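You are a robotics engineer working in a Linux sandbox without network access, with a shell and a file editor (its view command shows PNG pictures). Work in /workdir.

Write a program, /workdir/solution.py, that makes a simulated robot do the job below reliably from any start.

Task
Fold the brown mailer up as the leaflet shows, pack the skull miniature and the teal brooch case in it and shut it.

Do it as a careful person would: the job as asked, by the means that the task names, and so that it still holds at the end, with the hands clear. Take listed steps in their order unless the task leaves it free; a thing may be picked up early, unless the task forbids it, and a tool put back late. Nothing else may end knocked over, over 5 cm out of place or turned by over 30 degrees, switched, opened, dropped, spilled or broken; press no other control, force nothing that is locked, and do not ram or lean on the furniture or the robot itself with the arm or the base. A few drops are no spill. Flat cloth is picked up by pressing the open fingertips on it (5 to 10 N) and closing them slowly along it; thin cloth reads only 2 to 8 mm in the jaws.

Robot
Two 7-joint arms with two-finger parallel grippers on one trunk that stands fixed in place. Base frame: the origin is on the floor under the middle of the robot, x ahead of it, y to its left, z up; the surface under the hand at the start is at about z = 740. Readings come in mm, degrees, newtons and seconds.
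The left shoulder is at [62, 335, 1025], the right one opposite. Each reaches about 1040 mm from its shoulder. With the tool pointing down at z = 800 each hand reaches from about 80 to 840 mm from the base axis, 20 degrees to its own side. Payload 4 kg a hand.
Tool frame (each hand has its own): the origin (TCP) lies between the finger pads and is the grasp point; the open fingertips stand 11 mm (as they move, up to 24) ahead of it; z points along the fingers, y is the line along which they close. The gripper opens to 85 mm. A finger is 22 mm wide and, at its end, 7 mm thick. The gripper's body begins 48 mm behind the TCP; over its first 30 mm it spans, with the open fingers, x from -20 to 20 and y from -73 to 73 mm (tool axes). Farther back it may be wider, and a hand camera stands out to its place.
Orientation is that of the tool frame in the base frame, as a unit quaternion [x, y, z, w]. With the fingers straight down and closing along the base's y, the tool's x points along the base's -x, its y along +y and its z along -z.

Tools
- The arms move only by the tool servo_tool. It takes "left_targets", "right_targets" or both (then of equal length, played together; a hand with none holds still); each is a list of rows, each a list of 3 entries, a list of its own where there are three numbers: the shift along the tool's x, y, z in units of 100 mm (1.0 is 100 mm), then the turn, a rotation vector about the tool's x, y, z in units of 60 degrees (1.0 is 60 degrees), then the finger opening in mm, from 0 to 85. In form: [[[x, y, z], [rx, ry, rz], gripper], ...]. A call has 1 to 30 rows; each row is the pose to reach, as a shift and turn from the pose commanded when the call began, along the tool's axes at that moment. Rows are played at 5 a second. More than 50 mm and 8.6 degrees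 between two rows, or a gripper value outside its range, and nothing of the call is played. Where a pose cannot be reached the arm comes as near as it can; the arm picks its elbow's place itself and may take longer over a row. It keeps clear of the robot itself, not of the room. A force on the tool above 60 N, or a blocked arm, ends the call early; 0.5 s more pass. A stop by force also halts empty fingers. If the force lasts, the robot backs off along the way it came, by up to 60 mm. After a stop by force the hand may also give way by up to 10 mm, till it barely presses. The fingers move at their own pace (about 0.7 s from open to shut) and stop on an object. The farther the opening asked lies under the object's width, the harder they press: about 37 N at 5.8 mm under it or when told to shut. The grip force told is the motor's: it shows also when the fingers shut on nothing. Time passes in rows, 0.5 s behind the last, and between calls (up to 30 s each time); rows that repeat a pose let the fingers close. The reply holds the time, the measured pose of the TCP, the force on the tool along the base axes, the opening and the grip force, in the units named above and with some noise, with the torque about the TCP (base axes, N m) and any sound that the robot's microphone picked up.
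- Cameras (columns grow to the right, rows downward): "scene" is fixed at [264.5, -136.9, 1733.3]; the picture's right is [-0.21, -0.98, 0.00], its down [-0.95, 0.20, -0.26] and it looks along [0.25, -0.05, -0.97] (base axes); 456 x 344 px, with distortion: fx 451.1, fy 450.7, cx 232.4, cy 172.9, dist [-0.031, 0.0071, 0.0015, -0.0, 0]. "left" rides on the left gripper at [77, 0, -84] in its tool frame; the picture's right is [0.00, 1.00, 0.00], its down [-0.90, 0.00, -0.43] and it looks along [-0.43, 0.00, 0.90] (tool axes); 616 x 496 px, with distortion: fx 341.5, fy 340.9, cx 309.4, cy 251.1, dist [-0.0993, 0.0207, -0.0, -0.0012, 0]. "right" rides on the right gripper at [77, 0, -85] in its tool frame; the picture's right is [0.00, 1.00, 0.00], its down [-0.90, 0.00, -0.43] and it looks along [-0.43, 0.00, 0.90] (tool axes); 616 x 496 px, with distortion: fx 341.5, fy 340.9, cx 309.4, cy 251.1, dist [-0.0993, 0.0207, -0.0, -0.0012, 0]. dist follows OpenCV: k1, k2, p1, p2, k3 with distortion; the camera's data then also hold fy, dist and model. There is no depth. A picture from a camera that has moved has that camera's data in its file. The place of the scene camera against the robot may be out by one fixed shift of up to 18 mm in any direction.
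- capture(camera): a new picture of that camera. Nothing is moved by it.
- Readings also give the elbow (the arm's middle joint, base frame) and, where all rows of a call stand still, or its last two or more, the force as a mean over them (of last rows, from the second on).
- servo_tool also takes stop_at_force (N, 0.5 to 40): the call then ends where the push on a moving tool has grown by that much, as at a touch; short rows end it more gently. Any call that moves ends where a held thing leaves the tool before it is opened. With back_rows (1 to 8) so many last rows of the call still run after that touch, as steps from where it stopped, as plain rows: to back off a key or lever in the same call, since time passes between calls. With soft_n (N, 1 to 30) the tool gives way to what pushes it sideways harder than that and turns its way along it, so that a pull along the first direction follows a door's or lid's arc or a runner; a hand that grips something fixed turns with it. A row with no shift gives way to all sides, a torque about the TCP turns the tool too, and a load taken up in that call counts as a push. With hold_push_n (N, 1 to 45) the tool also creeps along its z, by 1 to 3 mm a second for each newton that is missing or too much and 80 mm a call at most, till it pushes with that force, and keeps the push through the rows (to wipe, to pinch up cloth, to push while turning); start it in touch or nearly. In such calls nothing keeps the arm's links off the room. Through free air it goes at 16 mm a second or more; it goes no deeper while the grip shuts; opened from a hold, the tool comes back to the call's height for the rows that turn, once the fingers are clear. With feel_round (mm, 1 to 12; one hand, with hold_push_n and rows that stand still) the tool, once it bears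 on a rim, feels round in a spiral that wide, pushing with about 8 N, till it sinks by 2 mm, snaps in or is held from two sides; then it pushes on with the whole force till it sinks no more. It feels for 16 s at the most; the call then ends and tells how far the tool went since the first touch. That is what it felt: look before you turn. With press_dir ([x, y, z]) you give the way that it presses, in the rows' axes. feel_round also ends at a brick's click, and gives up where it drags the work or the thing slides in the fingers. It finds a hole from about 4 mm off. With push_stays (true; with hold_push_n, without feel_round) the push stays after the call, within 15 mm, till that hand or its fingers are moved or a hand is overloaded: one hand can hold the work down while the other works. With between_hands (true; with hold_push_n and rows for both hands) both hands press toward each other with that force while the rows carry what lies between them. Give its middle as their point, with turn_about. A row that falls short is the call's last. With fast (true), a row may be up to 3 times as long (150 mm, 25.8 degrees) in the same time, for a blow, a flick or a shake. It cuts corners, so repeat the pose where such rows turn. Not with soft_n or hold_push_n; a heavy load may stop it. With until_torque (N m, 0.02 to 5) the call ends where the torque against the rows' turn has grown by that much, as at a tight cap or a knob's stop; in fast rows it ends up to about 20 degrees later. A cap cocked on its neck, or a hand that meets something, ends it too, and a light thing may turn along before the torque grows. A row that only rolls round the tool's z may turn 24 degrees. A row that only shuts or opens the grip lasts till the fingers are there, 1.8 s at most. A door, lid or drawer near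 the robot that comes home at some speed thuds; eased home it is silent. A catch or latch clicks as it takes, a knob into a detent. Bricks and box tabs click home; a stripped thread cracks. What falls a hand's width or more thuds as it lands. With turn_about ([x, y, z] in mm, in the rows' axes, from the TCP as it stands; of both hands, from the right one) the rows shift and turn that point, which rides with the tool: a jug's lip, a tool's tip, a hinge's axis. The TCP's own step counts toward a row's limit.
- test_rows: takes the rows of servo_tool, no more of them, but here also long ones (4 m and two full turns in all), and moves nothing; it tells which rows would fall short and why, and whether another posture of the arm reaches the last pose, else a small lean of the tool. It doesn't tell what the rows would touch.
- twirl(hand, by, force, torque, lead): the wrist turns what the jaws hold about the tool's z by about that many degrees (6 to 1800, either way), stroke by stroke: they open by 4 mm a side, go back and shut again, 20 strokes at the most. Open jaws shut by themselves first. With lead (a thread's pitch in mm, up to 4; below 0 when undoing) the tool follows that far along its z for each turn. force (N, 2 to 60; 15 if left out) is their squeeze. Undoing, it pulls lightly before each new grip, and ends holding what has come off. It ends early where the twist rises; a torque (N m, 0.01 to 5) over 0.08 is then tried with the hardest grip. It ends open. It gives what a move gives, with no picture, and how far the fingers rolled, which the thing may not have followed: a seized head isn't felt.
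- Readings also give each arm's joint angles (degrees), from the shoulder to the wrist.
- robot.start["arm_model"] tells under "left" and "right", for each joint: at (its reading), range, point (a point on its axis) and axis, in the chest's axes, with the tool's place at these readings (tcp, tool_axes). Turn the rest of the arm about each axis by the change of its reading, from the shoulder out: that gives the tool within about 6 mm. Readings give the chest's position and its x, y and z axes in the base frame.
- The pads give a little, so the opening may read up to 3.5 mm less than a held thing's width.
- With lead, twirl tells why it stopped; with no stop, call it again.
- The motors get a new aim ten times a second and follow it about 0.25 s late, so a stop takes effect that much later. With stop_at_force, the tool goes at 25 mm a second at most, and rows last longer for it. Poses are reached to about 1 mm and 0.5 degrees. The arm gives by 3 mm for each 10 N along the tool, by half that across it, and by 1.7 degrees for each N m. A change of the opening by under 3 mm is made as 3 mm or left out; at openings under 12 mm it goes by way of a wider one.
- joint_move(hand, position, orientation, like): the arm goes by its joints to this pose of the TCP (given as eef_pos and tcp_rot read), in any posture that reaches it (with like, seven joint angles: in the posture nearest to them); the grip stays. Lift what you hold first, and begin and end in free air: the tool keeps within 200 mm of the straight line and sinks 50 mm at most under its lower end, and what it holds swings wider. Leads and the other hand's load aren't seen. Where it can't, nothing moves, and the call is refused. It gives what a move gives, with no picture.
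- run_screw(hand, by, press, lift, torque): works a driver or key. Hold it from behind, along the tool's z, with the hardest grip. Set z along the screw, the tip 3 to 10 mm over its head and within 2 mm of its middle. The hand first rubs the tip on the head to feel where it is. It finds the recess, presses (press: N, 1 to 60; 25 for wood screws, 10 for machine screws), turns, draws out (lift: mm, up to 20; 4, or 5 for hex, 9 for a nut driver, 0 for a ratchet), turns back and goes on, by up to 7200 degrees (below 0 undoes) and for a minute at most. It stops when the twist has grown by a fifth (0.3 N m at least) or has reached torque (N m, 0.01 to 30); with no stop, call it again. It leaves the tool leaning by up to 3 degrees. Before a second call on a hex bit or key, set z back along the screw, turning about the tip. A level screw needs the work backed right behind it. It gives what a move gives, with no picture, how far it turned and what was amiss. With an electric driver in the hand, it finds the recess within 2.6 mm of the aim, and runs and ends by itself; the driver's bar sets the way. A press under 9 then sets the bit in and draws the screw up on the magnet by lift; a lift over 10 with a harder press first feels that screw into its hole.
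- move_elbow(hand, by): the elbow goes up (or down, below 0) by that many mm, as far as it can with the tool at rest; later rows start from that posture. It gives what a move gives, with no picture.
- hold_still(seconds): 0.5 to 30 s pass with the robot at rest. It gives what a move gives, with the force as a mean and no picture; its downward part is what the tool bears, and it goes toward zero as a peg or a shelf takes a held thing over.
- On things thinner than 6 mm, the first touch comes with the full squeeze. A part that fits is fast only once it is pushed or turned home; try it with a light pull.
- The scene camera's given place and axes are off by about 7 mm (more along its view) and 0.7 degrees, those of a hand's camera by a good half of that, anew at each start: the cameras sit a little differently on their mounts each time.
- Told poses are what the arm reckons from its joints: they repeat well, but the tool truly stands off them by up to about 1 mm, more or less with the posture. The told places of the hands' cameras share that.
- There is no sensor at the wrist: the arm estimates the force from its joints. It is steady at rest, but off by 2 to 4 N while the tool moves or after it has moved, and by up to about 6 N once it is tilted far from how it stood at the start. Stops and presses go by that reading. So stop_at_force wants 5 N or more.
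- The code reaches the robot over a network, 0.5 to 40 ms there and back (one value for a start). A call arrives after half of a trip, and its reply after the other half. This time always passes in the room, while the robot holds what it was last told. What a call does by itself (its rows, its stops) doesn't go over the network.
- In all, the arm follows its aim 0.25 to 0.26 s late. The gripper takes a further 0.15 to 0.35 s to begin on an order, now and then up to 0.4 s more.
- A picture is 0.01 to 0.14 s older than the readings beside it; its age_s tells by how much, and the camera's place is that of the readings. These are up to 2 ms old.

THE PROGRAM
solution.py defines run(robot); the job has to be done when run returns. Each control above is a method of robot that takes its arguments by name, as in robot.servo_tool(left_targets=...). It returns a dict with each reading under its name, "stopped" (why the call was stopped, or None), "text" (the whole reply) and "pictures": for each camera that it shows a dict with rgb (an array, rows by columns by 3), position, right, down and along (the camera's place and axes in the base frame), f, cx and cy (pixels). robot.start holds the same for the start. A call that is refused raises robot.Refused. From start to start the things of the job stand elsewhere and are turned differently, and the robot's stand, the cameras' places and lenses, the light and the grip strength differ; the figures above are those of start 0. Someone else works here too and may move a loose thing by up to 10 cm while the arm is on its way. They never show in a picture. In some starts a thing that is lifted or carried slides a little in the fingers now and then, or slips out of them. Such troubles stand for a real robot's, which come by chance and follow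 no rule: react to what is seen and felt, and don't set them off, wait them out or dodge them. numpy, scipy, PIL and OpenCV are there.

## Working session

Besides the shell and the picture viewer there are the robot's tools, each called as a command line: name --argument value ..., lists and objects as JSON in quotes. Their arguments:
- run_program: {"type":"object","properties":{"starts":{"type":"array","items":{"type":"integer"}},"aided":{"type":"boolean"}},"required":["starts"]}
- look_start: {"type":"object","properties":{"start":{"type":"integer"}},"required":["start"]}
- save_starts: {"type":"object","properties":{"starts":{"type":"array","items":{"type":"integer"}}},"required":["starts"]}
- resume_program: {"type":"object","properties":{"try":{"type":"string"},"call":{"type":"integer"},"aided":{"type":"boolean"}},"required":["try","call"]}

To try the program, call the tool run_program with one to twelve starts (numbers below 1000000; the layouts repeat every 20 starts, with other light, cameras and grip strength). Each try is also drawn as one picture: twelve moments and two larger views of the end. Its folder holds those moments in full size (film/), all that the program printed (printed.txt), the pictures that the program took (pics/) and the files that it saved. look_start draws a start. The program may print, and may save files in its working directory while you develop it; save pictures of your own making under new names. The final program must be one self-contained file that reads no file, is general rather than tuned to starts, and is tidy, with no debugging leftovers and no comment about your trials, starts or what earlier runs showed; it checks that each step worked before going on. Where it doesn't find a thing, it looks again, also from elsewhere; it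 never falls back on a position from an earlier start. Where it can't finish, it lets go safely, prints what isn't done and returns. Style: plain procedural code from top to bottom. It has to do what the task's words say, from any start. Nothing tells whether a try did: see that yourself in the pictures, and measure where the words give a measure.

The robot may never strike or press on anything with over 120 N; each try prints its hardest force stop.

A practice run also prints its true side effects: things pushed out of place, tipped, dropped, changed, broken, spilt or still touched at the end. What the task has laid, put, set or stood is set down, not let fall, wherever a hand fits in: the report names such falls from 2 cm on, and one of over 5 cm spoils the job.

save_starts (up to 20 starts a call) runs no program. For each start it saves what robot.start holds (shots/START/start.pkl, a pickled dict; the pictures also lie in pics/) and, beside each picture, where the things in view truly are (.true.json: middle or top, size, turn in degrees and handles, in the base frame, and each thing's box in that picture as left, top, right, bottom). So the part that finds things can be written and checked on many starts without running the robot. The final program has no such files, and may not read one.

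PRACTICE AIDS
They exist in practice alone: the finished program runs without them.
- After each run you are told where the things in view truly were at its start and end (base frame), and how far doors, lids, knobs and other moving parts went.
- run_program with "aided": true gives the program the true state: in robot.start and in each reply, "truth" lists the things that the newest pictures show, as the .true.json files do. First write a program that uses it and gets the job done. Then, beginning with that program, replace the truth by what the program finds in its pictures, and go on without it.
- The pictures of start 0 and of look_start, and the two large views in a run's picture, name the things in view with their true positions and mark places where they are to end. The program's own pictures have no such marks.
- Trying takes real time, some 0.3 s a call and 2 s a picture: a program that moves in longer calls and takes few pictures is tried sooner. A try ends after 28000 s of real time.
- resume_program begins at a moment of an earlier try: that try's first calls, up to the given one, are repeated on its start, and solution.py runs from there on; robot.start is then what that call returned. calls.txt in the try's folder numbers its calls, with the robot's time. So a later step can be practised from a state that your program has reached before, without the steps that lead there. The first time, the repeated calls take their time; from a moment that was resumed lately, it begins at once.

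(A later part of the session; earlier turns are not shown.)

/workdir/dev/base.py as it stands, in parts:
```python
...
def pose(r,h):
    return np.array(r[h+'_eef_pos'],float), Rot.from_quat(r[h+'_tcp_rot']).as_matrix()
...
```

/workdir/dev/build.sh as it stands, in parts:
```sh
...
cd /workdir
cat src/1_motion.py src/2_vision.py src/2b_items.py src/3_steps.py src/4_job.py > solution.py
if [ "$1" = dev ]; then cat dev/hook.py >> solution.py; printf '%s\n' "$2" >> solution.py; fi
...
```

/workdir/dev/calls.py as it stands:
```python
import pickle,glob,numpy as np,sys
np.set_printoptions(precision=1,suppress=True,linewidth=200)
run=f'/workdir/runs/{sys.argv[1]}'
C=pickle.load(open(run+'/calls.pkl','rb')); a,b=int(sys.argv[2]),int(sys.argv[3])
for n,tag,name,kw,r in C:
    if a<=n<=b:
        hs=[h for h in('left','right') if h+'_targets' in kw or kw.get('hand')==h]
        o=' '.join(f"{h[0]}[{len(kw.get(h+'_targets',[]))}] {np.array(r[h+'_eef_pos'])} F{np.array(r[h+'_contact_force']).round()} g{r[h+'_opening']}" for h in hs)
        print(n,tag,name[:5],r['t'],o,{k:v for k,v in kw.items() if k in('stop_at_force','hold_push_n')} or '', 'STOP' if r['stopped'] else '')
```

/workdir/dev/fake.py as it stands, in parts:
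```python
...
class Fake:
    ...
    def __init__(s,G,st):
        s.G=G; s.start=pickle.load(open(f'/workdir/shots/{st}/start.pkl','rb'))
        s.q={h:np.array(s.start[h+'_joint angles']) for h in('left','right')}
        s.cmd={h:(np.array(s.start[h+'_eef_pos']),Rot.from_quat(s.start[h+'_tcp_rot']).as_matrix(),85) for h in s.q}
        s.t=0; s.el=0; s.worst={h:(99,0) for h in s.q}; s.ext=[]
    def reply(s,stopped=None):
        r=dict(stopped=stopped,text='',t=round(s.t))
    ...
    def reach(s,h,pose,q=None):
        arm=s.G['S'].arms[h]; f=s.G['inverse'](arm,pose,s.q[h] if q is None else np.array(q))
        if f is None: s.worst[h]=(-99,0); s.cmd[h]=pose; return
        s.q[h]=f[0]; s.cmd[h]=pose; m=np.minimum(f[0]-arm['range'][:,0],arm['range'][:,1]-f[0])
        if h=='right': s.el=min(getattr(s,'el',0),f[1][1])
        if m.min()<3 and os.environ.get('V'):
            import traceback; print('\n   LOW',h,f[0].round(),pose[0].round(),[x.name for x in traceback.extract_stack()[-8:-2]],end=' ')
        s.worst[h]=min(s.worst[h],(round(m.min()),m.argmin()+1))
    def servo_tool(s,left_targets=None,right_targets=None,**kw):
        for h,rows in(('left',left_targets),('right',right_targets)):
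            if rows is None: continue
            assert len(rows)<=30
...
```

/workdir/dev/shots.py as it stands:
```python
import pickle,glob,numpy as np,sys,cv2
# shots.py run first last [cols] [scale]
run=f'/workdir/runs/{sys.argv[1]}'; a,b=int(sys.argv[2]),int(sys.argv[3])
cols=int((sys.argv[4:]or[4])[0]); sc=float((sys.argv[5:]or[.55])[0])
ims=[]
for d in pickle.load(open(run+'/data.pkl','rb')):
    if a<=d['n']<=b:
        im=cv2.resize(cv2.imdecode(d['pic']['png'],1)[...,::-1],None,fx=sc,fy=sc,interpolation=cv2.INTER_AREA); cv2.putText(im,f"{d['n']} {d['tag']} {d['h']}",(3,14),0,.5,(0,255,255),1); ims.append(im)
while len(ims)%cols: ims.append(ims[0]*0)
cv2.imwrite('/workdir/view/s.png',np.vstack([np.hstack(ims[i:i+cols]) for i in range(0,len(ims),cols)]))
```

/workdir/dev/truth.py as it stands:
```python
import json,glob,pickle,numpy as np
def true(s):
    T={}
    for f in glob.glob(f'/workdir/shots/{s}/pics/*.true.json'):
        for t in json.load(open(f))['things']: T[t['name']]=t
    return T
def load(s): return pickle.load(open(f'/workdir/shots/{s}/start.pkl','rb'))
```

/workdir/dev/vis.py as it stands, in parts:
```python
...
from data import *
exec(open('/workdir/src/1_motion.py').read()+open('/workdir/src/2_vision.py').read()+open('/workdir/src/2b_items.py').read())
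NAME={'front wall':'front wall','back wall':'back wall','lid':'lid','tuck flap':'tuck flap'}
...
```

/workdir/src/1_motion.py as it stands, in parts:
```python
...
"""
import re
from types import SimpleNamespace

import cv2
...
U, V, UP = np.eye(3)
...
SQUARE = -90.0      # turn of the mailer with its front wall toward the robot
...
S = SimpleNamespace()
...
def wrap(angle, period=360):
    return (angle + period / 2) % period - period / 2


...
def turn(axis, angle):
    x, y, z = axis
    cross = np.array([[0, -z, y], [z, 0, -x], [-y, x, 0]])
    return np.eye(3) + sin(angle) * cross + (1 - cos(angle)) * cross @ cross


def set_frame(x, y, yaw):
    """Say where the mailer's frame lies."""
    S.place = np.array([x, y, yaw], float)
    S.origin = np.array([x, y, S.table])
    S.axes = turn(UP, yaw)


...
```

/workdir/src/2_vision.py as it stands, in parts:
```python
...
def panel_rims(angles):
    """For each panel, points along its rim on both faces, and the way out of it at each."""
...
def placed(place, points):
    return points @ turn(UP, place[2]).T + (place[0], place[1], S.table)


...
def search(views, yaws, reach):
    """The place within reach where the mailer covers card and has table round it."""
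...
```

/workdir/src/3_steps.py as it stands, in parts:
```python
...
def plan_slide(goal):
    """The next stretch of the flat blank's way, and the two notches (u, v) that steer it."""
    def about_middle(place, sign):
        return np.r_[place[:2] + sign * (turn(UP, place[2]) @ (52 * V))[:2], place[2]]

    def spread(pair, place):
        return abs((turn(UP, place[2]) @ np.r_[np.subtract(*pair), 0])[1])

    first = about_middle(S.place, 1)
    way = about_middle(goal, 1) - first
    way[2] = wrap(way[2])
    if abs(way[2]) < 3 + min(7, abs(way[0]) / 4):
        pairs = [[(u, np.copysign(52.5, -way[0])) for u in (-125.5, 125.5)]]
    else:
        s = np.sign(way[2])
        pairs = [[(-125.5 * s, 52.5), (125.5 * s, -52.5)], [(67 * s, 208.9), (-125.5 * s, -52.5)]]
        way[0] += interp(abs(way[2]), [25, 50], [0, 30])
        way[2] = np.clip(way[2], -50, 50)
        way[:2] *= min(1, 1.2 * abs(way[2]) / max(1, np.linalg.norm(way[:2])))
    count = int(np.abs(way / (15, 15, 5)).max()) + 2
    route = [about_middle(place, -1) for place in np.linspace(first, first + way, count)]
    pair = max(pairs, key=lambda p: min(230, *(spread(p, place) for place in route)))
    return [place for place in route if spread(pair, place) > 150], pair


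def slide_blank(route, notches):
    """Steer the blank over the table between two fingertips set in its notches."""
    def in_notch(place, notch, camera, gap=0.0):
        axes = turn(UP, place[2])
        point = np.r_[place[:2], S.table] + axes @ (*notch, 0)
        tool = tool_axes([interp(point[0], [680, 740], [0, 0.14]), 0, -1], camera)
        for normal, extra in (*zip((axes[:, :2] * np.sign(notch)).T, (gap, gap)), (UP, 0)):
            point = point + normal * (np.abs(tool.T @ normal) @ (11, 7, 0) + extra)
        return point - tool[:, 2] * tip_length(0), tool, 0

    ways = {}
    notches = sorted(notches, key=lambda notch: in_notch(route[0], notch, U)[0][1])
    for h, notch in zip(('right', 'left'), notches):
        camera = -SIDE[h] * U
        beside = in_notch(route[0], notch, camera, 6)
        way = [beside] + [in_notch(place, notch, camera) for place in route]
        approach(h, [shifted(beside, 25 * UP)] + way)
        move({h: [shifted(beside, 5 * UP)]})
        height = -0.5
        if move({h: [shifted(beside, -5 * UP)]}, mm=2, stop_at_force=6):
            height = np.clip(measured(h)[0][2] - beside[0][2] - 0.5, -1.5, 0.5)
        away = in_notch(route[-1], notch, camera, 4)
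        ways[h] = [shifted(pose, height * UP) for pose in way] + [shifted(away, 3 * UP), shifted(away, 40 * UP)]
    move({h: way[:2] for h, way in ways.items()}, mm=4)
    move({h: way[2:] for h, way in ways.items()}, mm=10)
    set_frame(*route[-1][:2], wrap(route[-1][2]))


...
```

```bash
cd /workdir && grep -v 'stops so far' runs/051_start12/log.txt | head -20 | cut -c1-150; python dev/calls.py 051_start12 44 86 | cut -d' ' -f1,6- | cut -c1-130 | tr -s ' '; python dev/shots.py 051_start12 25 97 5 0.5
```

```text
== find the mailer call 0 t 0.0 clock 0
    [593.6  97.1 152.9] [ 0.6  0.1 -0.1] [1859] edge 418.0 lane 70.0
== make room for the mailer call 23 t 33.9 clock 46
      27 teal  260 1.39 1.51 [ 463.7 -341.    82. ] [ 1.7  2.  -1. ]
      27 skull 260 1.38 1.42 [ 555.  -233.9  164. ] [0.  0.1 1. ]
      34 skull 20 1.28 [ 554.9 -234.4  163. ] [-0.1 -0.4  0. ]
      36 skull 20 0.98 [ 554.8 -234.9  163. ] [-0.2 -0.9  0. ]
      picked 40 True 49.9
      in hand 42 [-0.7  0.3 19.3] tilt 0 yaw -90.0
      49 teal  260 1.40 1.47 [ 463.7 -341.    82. ] [ 1.7  2.  -1. ]
      49 skull 260 1.37 1.38 [ 575.5 -311.5   90. ] [-0.5  0.5  0. ]
== fold the back wall call 49 t 69.6 clock 96
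    61 [579.7 115.7 179.8] [-0.3  1.7 -0.2] [16, 160] 
    72 [ 485.9  102.9 -130.9] [-1.1  1.9  0.1] [143, 143] 
    86 [480.6  72.  -90. ] [-1.4  2.  -0. ] [152, 152] 
    97 [462.1  72.6 -90.2] [-0.9  2.6 -0.2] [122, 122] 
    119 [468.   62.3 -87.2] [-1.   2.3 -0.2] [48, 49] BW=40/40
    127 [467.4  61.8 -87.1] [-1.6  1.8 -0.1] [48, 48] BW=104/93
== fold the front wall call 127 t 239.2 clock 398
    150 [469.5  60.1 -86. ] [-0.5  1.1 -0. ] [114, 111] FW=84/88 BW=92/91
44 mailer servo 64.8 r[2] [ 572.2 -312.3 767.8] F[0. 1. 2.] g72.2 
45 mailer servo 65.7 r[2] [ 567.2 -312.1 797.4] F[-0. -0. 1.] g72.2 
46 mailer servo 68.0 r[9] [ 537.9 -124.2 1029.9] F[ 1. -0. -1.] g83.1 
48 mailer servo 69.6 r[5] [ 547.7 -244.3 1030. ] F[1. 0. 2.] g83.1 
50 servo 73.3 r[9] [421.4 -74.9 788.8] F[-1. -0. 0.] g0.0 
51 servo 74.0 r[1] [422.2 -75. 768.9] F[-1. 0. 1.] g0.0 
52 servo 75.3 r[5] [422.3 -75. 767.5] F[-1. 0. 1.] g0.0 {'stop_at_force': 6} STOP
53 servo 80.2 l[21] [706.1 121.9 888.3] F[ 1. 1. -0.] g11.3 
54 servo 81.9 l[5] [744.8 108.6 790.2] F[ 1. 2. -0.] g0.0 
55 servo 82.7 l[1] [744.7 108.7 770.3] F[2. 3. 0.] g0.0 
56 servo 84.2 l[5] [744.7 108.6 767.4] F[0. 2. 2.] g0.0 {'stop_at_force': 6} STOP
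57 servo 85.5 l[4] [738.3 105.8 767.8] F[2. 1. 4.] g0.0 r[4] [428.5 -71.5 767.3] F[-5. -1. 7.] g0.0 
58 servo 91.0 l[25] [630.7 235.5 804.8] F[1. 2. 0.] g0.0 r[25] [ 535.4 -120.3 804.4] F[-2. 1. -1.] g0.0 
59 servo 92.7 r[6] [ 449.2 -220.1 989.7] F[0. 1. 1.] g0.0 
60 servo 95.7 l[12] [643.6 208.2 989.8] F[2. 3. 1.] g85.0 
62 servo 97.8 r[7] [ 494.6 -106.3 789.1] F[0. 1. 4.] g0.0 
63 servo 98.5 r[1] [ 494.7 -105.9 768.9] F[-0. 0. 3.] g0.0 
64 servo 100.0 r[5] [ 495.2 -106. 764.7] F[0. 0. 3.] g0.0 {'stop_at_force': 6} STOP
65 servo 103.1 l[12] [721.2 180.4 789.8] F[-0. 2. -0.] g0.0 
66 servo 103.9 l[1] [720.5 180.8 770.3] F[ 0. 0. -0.] g0.0 
67 servo 105.7 l[5] [720.9 180.7 764.3] F[2. 1. 1.] g0.0 {'stop_at_force': 6} STOP
68 servo 107.0 l[4] [715.4 175.1 764.3] F[2. 3. 2.] g0.0 r[4] [ 500. -100.3 764.7] F[-1. -2. 6.] g0.0 
69 servo 112.9 l[27] [544.5 256.9 803.7] F[ 0. 1. -1.] g0.0 r[27] [ 624.6 -106.3 804.2] F[-1. -2. -0.] g0.0 
70 servo 115.2 r[8] [ 449.5 -219.7 988.8] F[-1. -1. 2.] g0.0 
71 servo 117.5 l[9] [570.5 237.3 990.7] F[ 2. 2. -1.] g85.0 
73 joint 121.1 r[0] [ 690.8 -111.3 1089.7] F[-4. 1. 2.] g0.0 
74 joint 124.3 r[0] [ 711.9 -272.9 1093.2] F[-2. 2. 0.] g0.0 
75 joint 127.6 r[0] [ 450.2 -220.5 990.3] F[0. 1. 0.] g0.0 
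76 servo 129.7 r[7] [ 602.3 -110.5 789.2] F[-1. -0. 2.] g0.0 
77 servo 130.4 r[1] [ 601.9 -110.7 769.7] F[-1. 0. 3.] g0.0 
78 servo 132.0 r[5] [ 601.5 -110.8 764.5] F[-1. -0. 3.] g0.0 {'stop_at_force': 6} STOP
79 servo 134.3 l[9] [526.4 258.9 789.1] F[0. 2. 1.] g0.0 
80 servo 135.1 l[1] [525.8 259. 768.6] F[-0. 1. 0.] g0.0 
81 servo 136.6 l[5] [526. 258.9 763.8] F[1. 2. 2.] g0.0 {'stop_at_force': 6} STOP
82 servo 137.9 l[4] [527. 250.7 763.8] F[2. 2. 3.] g0.0 r[4] [ 601.2 -102. 764.6] F[ 0. -1. 3.] g0.0 
83 servo 143.0 l[23] [415.7 207.1 804.3] F[ 3. 0. -1.] g0.0 r[23] [706.3 -8. 804.4] F[-0. 2. 0.] g0.0 
84 servo 146.1 r[10] [ 458.3 -219.9 990.5] F[ 0. -1. 1.] g0.0 
85 servo 147.8 l[6] [445.8 214.7 990.8] F[ 2. 2. -0.] g85.0 
```

View /workdir/view/s.png

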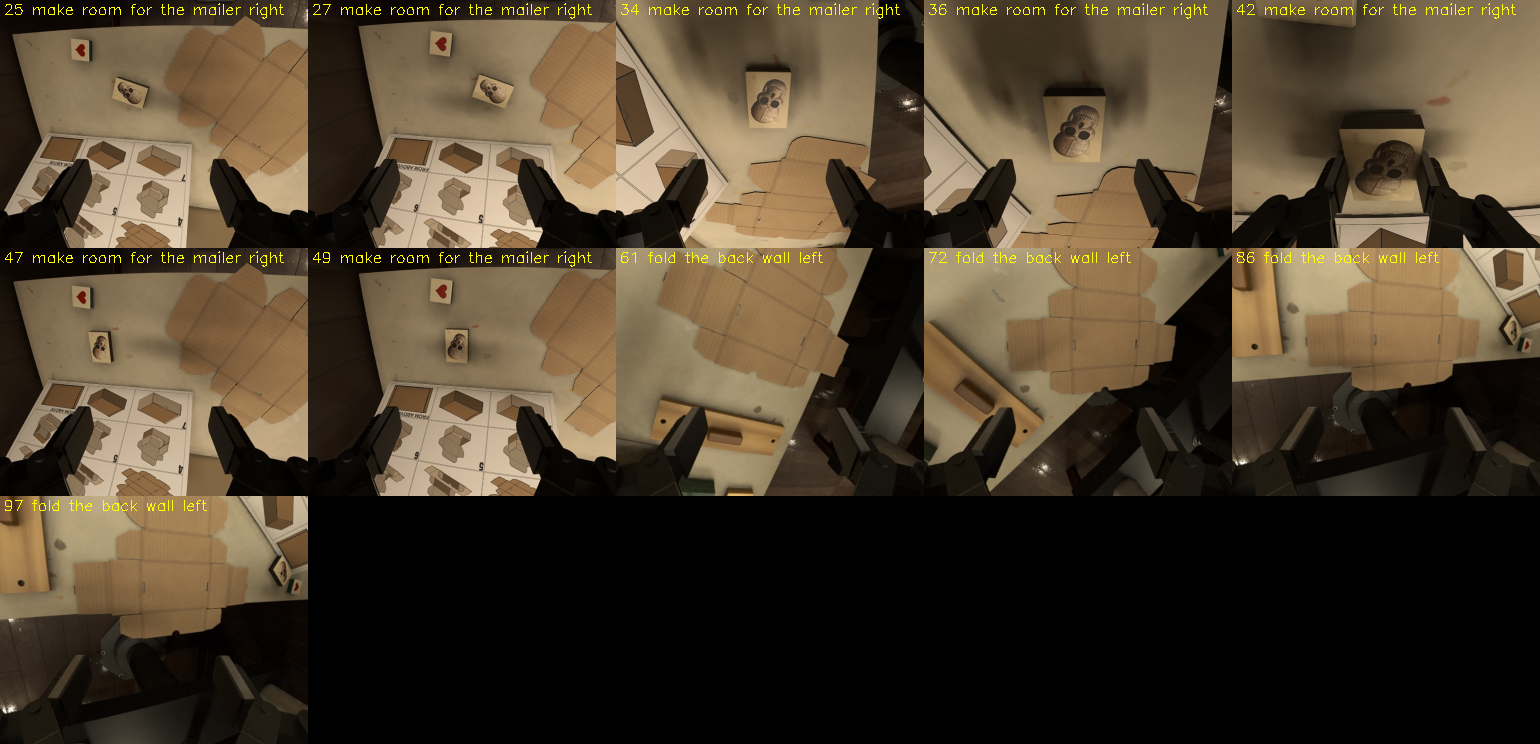

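```bash
cd /workdir && cat > dev/sweep.py <<'E'
import sys,os,pickle; sys.path.insert(0,'/workdir/dev')
import numpy as np
from truth import true
np.set_printoptions(precision=0,suppress=True)
YP=[305,305,405,305,355,305,255,405,355,405,355,355,355,305,255,355,255,355,355,355]
src=''.join(open(f'/workdir/src/{f}').read() for f in sorted(os.listdir('/workdir/src')) if f.endswith('.py'))
exec(src); L=pickle.load(open('/workdir/dev/leaflet.pkl','rb')); S.table=740
P=np.vstack([r.points[0] for r in panel_rims({}).values()])
def clear(place,st):
    p=placed(place,P)[:,:2]; c,yaw=L.get(st,([775,YP[st]-640],-90))
    q=np.abs((p-c)@turn(UP,yaw)[:2,:2])-(210,96.5)
    d=np.linalg.norm(np.maximum(q,0),axis=1)+np.minimum(q.max(1),0)
    return d.min(),YP[st]-41-p[p[:,0]>420,1].max(),placed(place,np.array([0,55,0]))[0]-420
for st in range(20):
    m=true(st)['brown mailer']; set_frame(*m['centre'][:2],m['yaw']); S.edge=418; S.lane=min(80,YP[st]-288)
    goal=np.array([S.edge+46,S.lane,SQUARE]); o=f'{st} {S.place} lane {S.lane} {np.array(clear(S.place,st))}'; n=0
    while not (np.abs(wrap(S.place-goal))<(12,15,4)).all() and n<8:
        route,pair=plan_slide(goal); n+=1
        o+=f' | {route[-1]} {np.min([clear(p,st) for p in route],0)}'; set_frame(*route[-1][:2],wrap(route[-1][2]))
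    print(o)
E
python dev/sweep.py | tr -s ' ' | sed 's/\.//g'
```

```text
0 [529 -17 -72] lane 17 [ 28 76 161] | [506 5 -90] [ 28 57 141] | [464 17 -90] [31 45 99]
1 [624 -6 -90] lane 17 [ 9 68 259] | [464 17 -90] [ 9 45 99]
2 [530 126 -93] lane 80 [ 34 34 165] | [464 80 -90] [19 34 99]
3 [565 19 -81] lane 17 [ 3 39 199] | [464 17 -90] [ 3 39 99]
4 [514 47 -98] lane 67 [ 5 61 148] | [464 67 -90] [ 5 45 99]
5 [527 42 -57] lane 17 [ 21 22 153] | [493 40 -90] [ 21 17 128] | [464 17 -90] [22 22 99]
6 [514 -21 -78] lane -33 [ 46 28 148] | [500 -16 -90] [ 46 27 135] | [464 -33 -90] [44 28 99]
7 [597 99 -94] lane 80 [ 7 60 232] | [464 80 -90] [-3 60 99]
8 [519 53 -72] lane 67 [ 68 56 151] | [495 68 -90] [ 44 44 130] | [464 67 -90] [44 44 99]
9 [534 51 -64] lane 80 [ 18 113 163] | [498 77 -90] [ 18 85 133] | [464 80 -90] [26 82 99]
10 [625 102 -50] lane 67 [ 40 3 247] | [570 113 -90] [ 34 -2 205] | [464 67 -90] [85 -1 99]
11 [ 534 82 -112] lane 67 [ 10 29 165] | [504 64 -90] [ 10 29 139] | [464 67 -90] [43 45 99]
12 [593 97 153] lane 67 [ 45 77 148] | [526 115 203] [ -6 62 127] | [ 496 82 -107] [ -8 24 127] | [474 67 -90] [ 29 26 109]
13 [561 29 -60] lane 17 [ 6 39 189] | [521 40 -90] [ 6 21 156] | [464 17 -90] [34 22 99]
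14 [579 -43 -56] lane -33 [-25 56 205] | [530 -22 -90] [-25 34 165] | [464 -33 -90] [27 34 99]
15 [591 65 -80] lane 67 [ 35 43 225] | [578 73 -90] [ 35 38 213] | [464 67 -90] [65 38 99]
16 [ 546 -17 -106] lane -33 [ 36 25 179] | [525 -32 -90] [ 36 25 160] | [464 -33 -90] [67 44 99]
17 [524 87 -83] lane 67 [103 21 159] | [464 67 -90] [83 21 99]
18 [589 18 -86] lane 67 [ 23 91 224] | [464 67 -90] [23 45 99]
19 [501 57 -88] lane 67 [ 18 53 136] | [464 67 -90] [18 45 99]
```

```bash
cd /workdir && grep -v 'stops so far' runs/050_start12/log.txt | sed -n '/== fold the back/,$p' | head -6; grep -v 'stops so far' runs/047_start12/log.txt | head -24 | cut -c1-160; python dev/calls.py 050_start12 48 58 | cut -d' ' -f1,6- | cut -c1-130 | tr -s ' '; python - <<'E'
import pickle
for d in pickle.load(open('/workdir/runs/051_start12/data.pkl','rb')):
    m=d['truth'].get('brown mailer')
    if m and 20<d['n']<75: print(d['n'],m['centre'],m['yaw'],d['place'])
E
```

```text
== fold the back wall call 49 t 70.0 clock 108
    61 [582.6 114.3 178.3] [-0.4  1.3  0.3] [12, 156] 
    72 [ 487.8  105.1 -131.9] [-0.2  2.1  0.1] [142, 142] 
    86 [480.9  72.7 -90.3] [-1.1  2.7 -0.3] [154, 154] 
    97 [461.7  72.8 -90.2] [-1.3  2.8 -0.2] [124, 123] 
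    118 [475.4  68.1 -89. ] [-8.6  6.1 -0. ] [38, 38] BW=8/39
== cal call 0 t 0.0 clock 0
== items call 23 t 33.9 clock 39
== slide call 41 t 63.4 clock 71
planned [ 524.7  111.9 -157. ]
    [575.0, 112.0] -180 t0 
planned [ 505.2   97.4 -130. ]
    [485.0, 95.0] -131 t0 RLW=1
planned [482.2  64.  -90. ]
    [479.0, 55.0] -88 t0 
planned [463.  64. -90.]
    [461.0, 64.0] -90 t0 
== bw1 call 89 t 157.2 clock 207
  ! 95 ["right hand out of reach, approached as far as the arm can: row 4 (row 4: the arm would meet the robot's body; short by 10.0 mm and 2.0 degrees)"]
t: 167.5
left_eef_pos: [553.6, 108.6, 765.2]
left_tcp_rot: [0.985, -0.004, -0.169, 0.047]
left_contact_force: [-2.6, 9.1, 19.6]
left_still pressing with: 20
left_ft_torque: [-0.26, 0.11, 0.38]
left_opening: 42.1
left_finger_force: 6.4
left_joint angles: [17.8, 60.6, 0.0, 63.4, -11.4, 73.4, -12.5]
left_elbow: [411.0, 223.0, 1231.0]
right_eef_pos: [305.0, 36.4, 737.8]
48 mailer servo 70.0 r[5] [ 547.5 -244.8 1029.9] F[-1. 1. 1.] g83.1 
50 servo 73.5 r[9] [421.2 -74.7 789.4] F[0. 0. 1.] g0.0 
51 servo 74.4 r[1] [421.9 -74.7 768.9] F[-1. 1. 1.] g0.0 
52 servo 75.6 r[5] [422. -74.7 767.5] F[-1. 0. 2.] g0.0 {'stop_at_force': 6} STOP
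53 servo 80.4 l[21] [706.4 122.5 888.4] F[1. 0. 2.] g11.3 
54 servo 82.1 l[5] [744.2 108.4 790.3] F[2. 1. 0.] g0.0 
55 servo 82.8 l[1] [744.8 109.1 771.1] F[3. 3. 0.] g0.0 
56 servo 84.1 l[5] [744.6 109.1 767.5] F[0. 2. 2.] g0.0 {'stop_at_force': 6} STOP
57 servo 85.4 l[4] [738.6 106.6 767.7] F[2. 2. 3.] g0.0 r[4] [428.4 -71.6 767.2] F[-4. -1. 8.] g0.0 
58 servo 91.0 l[25] [630.7 235.6 803.8] F[ 1. 2. -1.] g0.0 r[25] [ 535.9 -120.5 804.4] F[-2. 1. -1.] g0.0 
21 [593.0, 97.0, 741.0] 153.0 [540.  30. -90.]
23 [593.0, 97.0, 741.0] 153.0 [540.  30. -90.]
25 [593.0, 97.0, 741.0] 153.0 [593.63019763  97.12137605 152.88889673]
27 [593.0, 97.0, 741.0] 153.0 [593.63019763  97.12137605 152.88889673]
34 [593.0, 97.0, 741.0] 153.0 [593.63019763  97.12137605 152.88889673]
36 [593.0, 97.0, 741.0] 153.0 [593.63019763  97.12137605 152.88889673]
42 [593.0, 97.0, 741.0] 153.0 [593.63019763  97.12137605 152.88889673]
47 [593.0, 97.0, 741.0] 153.0 [593.63019763  97.12137605 152.88889673]
49 [593.0, 97.0, 741.0] 153.0 [593.63019763  97.12137605 152.88889673]
61 [580.0, 114.0, 742.0] 180.0 [ 525.77483777  117.9055614  -157.11110327]
72 [487.0, 101.0, 742.0] -131.0 [ 506.30613915  103.59162709 -130.24015523]
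```

```bash
cd /workdir && python - <<'E'
p='src/3_steps.py'; s=open(p).read()
s=s.replace("way[0] += interp(abs(way[2]), [25, 50], [0, 30])","way[0] += interp(abs(way[2]), [25, 50, 60], [0, 30, -25])")
old=s[s.index("    pair = max(pairs, key=lambda p: min(230"):s.index("def slide_blank")]
new='''    pair = max(pairs, key=lambda p: min(230, *(spread(p, place) for place in route)) - 500 * (spread(p, S.place) < 130))
    return list(takewhile(lambda place: spread(pair, place) > 130, route)), pair


'''
s=s.replace(old,new); open(p,'w').write(s)
p='src/1_motion.py'; s=open(p).read()
s=s.replace("import re\nfrom types","import re\nfrom itertools import takewhile\nfrom types"); open(p,'w').write(s)
p='dev/fake.py'; s=open(p).read()
s=s.replace("        s.q[h]=f[0]; s.cmd[h]=pose;","""        if h=='right':
            c,yaw=s.L; A=s.G['turn'](np.array([0,0,1.]),yaw); wr=pose[0]-310*pose[1][:,2]
            for pts,rad in((np.linspace(pose[0]-60*pose[1][:,2],wr,8),45),(np.linspace(wr,f[1],6),50),(pose[0]+np.array([[77,0,-85],[0,60,-50],[0,-60,-50]])@pose[1].T,22)):
                q=(pts-(*c,740))@A+(0,96.5,0); t=np.clip(q[:,1]*.451+q[:,2]*.892,0,297)
                d=np.linalg.norm(np.c_[np.maximum(np.abs(q[:,0])-210,0),q[:,1]-t*.451,q[:,2]-t*.892],axis=1).min()-rad
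                s.leaf=min(s.leaf,d)
        s.q[h]=f[0]; s.cmd[h]=pose;""")
s=s.replace("s.t=0; s.el=0;","s.leaf=999; s.L=pickle.load(open('/workdir/dev/leaflet.pkl','rb')).get(st%20,([790,-400],-90)); s.t=0; s.el=0;")
s=s.replace("        s.worst={h:(99,0) for h in s.q}; s.ext=[]\n        return o","        o+=f' LEAF {s.leaf:.0f}' if s.leaf<25 else ''; s.leaf=999\n        s.worst={h:(99,0) for h in s.q}; s.ext=[]\n        return o")
open(p,'w').write(s)
E
python dev/sweep.py | tr -s ' ' | sed 's/\.//g' | sed -n 13p; timeout 550 python dev/dry.py 0 2 3 4 5 6 7 9 12 > /tmp/dry.txt; python - <<'E'
import re
for l in open('/tmp/dry.txt'):
    if l.startswith('##'):
        print(l[:5],[ (p.split()[0] if not p.startswith('##') else 'sv', re.findall(r'LEAF -?\d+|[lr]:-?[0-2]\(j\d\)|[lr]:-\d+',p)) for p in l.split('|') if re.search(r'LEAF|[lr]:-?[0-2]\(|[lr]:-',p)], l.strip()[-40:])
E
```

```text
12 [593 97 153] lane 67 [ 45 77 148] | [490 111 203] [21 66 92] | [ 441 82 -107] [13 25 74] | [459 67 -90] [37 26 74]
## 0  [('fbw', ['LEAF 14']), ('ter', ['LEAF 18'])] | The mailer is folded, packed and shut.
## 2  [] | The mailer is folded, packed and shut.
## 3  [('fbw', ['LEAF 0']), ('ter', ['LEAF 2']), ('blf', ['LEAF 22'])] | The mailer is folded, packed and shut.
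## 4  [] | The mailer is folded, packed and shut.
## 5  [] | The mailer is folded, packed and shut.
## 6  [('ter', ['LEAF 2']), ('sbw', ['LEAF 20']), ('blf', ['LEAF 22'])] | The mailer is folded, packed and shut.
## 7  [] | The mailer is folded, packed and shut.
## 9  [] | The mailer is folded, packed and shut.
## 12 [] | The mailer is folded, packed and shut.
```

```bash
cd /workdir && python - <<'E'
p='dev/fake.py'; s=open(p).read()
s=s.replace("                s.leaf=min(s.leaf,d)\n","""                s.leaf=min(s.leaf,d)
                if d<12 and os.environ.get('L'):
                    import traceback; print('\\n  LEAF',round(d),rad,pose[0].round(),pose[1][:,2].round(1)*10,[x.name for x in traceback.extract_stack()[-8:-2]],end='')
""")
open(p,'w').write(s)
E
L=1 python dev/dry.py 3 6 | grep '^  LEAF' | cut -c1-170 | tr -s ' '
```

```text
 LEAF 11 22 [ 657. -108. 789.] [ -0. 0. -10.] ['fold_back_wall', 'bring_to_edge', 'slide_blank', 'approach', 'move', 'play']
 LEAF 11 45 [ 657. -108. 769.] [ -0. 0. -10.] ['attempt', 'fold_back_wall', 'bring_to_edge', 'slide_blank', 'move', 'play']
 LEAF 2 22 [ 657. -108. 769.] [ -0. 0. -10.] ['attempt', 'fold_back_wall', 'bring_to_edge', 'slide_blank', 'move', 'play']
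 LEAF 11 45 [ 657. -108. 767.] [ -0. 0. -10.] ['attempt', 'fold_back_wall', 'bring_to_edge', 'slide_blank', 'move', 'play']
 LEAF 1 22 [ 657. -108. 767.] [ -0. 0. -10.] ['attempt', 'fold_back_wall', 'bring_to_edge', 'slide_blank', 'move', 'play']
 LEAF 11 45 [ 657. -108. 765.] [ -0. 0. -10.] ['attempt', 'fold_back_wall', 'bring_to_edge', 'slide_blank', 'move', 'play']
 LEAF 0 22 [ 657. -108. 765.] [ -0. 0. -10.] ['attempt', 'fold_back_wall', 'bring_to_edge', 'slide_blank', 'move', 'play']
 LEAF 10 45 [ 657. -108. 765.] [ -0. 0. -10.] ['attempt', 'fold_back_wall', 'bring_to_edge', 'slide_blank', 'move', 'play']
 LEAF 0 22 [ 657. -108. 765.] [ -0. 0. -10.] ['attempt', 'fold_back_wall', 'bring_to_edge', 'slide_blank', 'move', 'play']
 LEAF 2 22 [ 654. -107. 765.] [ -0. 0. -10.] ['attempt', 'fold_back_wall', 'bring_to_edge', 'slide_blank', 'move', 'play']
 LEAF 4 22 [ 652. -105. 765.] [ -0. 0. -10.] ['attempt', 'fold_back_wall', 'bring_to_edge', 'slide_blank', 'move', 'play']
 LEAF 6 22 [ 650. -103. 765.] [ -0. 0. -10.] ['attempt', 'fold_back_wall', 'bring_to_edge', 'slide_blank', 'move', 'play']fbw l:12(j7) r:13(j5) Jrrrr z981 x738 y-309.
 LEAF 10 45 [ 618. -126. 795.] [-1. 8. -6.] ['attempt', 'attempt', 'tuck_ears', 'fold_ears', 'move', 'play']
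 LEAF 10 22 [ 618. -126. 795.] [-1. 8. -6.] ['attempt', 'attempt', 'tuck_ears', 'fold_ears', 'move', 'play']
 LEAF 2 45 [ 618. -104. 778.] [-1. 8. -6.] ['attempt', 'attempt', 'tuck_ears', 'fold_ears', 'move', 'play']
 LEAF 2 22 [ 618. -104. 778.] [-1. 8. -6.] ['attempt', 'attempt', 'tuck_ears', 'fold_ears', 'move', 'play']
 LEAF 2 45 [ 618. -104. 778.] [-1. 8. -6.] ['attempt', 'attempt', 'tuck_ears', 'fold_ears', 'move', 'play']
 LEAF 2 22 [ 618. -104. 778.] [-1. 8. -6.] ['attempt', 'attempt', 'tuck_ears', 'fold_ears', 'move', 'play']
 LEAF 8 45 [ 612. -104. 778.] [-1. 8. -6.] ['attempt', 'attempt', 'tuck_ears', 'fold_ears', 'move', 'play']
 LEAF 8 22 [ 612. -104. 778.] [-1. 8. -6.] ['attempt', 'attempt', 'tuck_ears', 'fold_ears', 'move', 'play']ter l:21(j5) r:14(j4) Jlllrrr z979 x742 y-319..266 LEAF 2 | 
 LEAF 11 45 [ 618. -176. 795.] [-1. 8. -6.] ['attempt', 'attempt', 'tuck_ears', 'fold_ears', 'move', 'play']
 LEAF 8 22 [ 618. -176. 795.] [-1. 8. -6.] ['attempt', 'attempt', 'tuck_ears', 'fold_ears', 'move', 'play']
 LEAF 5 45 [ 618. -154. 778.] [-1. 8. -6.] ['attempt', 'attempt', 'tuck_ears', 'fold_ears', 'move', 'play']
 LEAF 2 22 [ 618. -154. 778.] [-1. 8. -6.] ['attempt', 'attempt', 'tuck_ears', 'fold_ears', 'move', 'play']
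 LEAF 5 45 [ 618. -154. 778.] [-1. 8. -6.] ['attempt', 'attempt', 'tuck_ears', 'fold_ears', 'move', 'play']
 LEAF 2 22 [ 618. -154. 778.] [-1. 8. -6.] ['attempt', 'attempt', 'tuck_ears', 'fold_ears', 'move', 'play']
 LEAF 10 45 [ 612. -154. 778.] [-1. 8. -6.] ['attempt', 'attempt', 'tuck_ears', 'fold_ears', 'move', 'play']
 LEAF 8 22 [ 612. -154. 778.] [-1. 8. -6.] ['attempt', 'attempt', 'tuck_ears', 'fold_ears', 'move', 'play']ter l:22(j5) r:13(j4) Jlll z986 x724 y70..201 LEAF 2 | sbw r
```

```bash
cd /workdir && python dev/shots.py 051_start12 256 256 1 0.8 && cp view/s.png view/a.png && python dev/shots.py 051_start7 179 245 5 0.5 && python - <<'E'
import cv2,numpy as np
a=cv2.imread('/workdir/view/a.png'); b=cv2.imread('/workdir/view/s.png')
a=np.pad(a,((0,0),(0,b.shape[1]-a.shape[1]),(0,0)))
cv2.imwrite('/workdir/view/s.png',np.vstack([a,b]))
E
```

```text
(no output)
```

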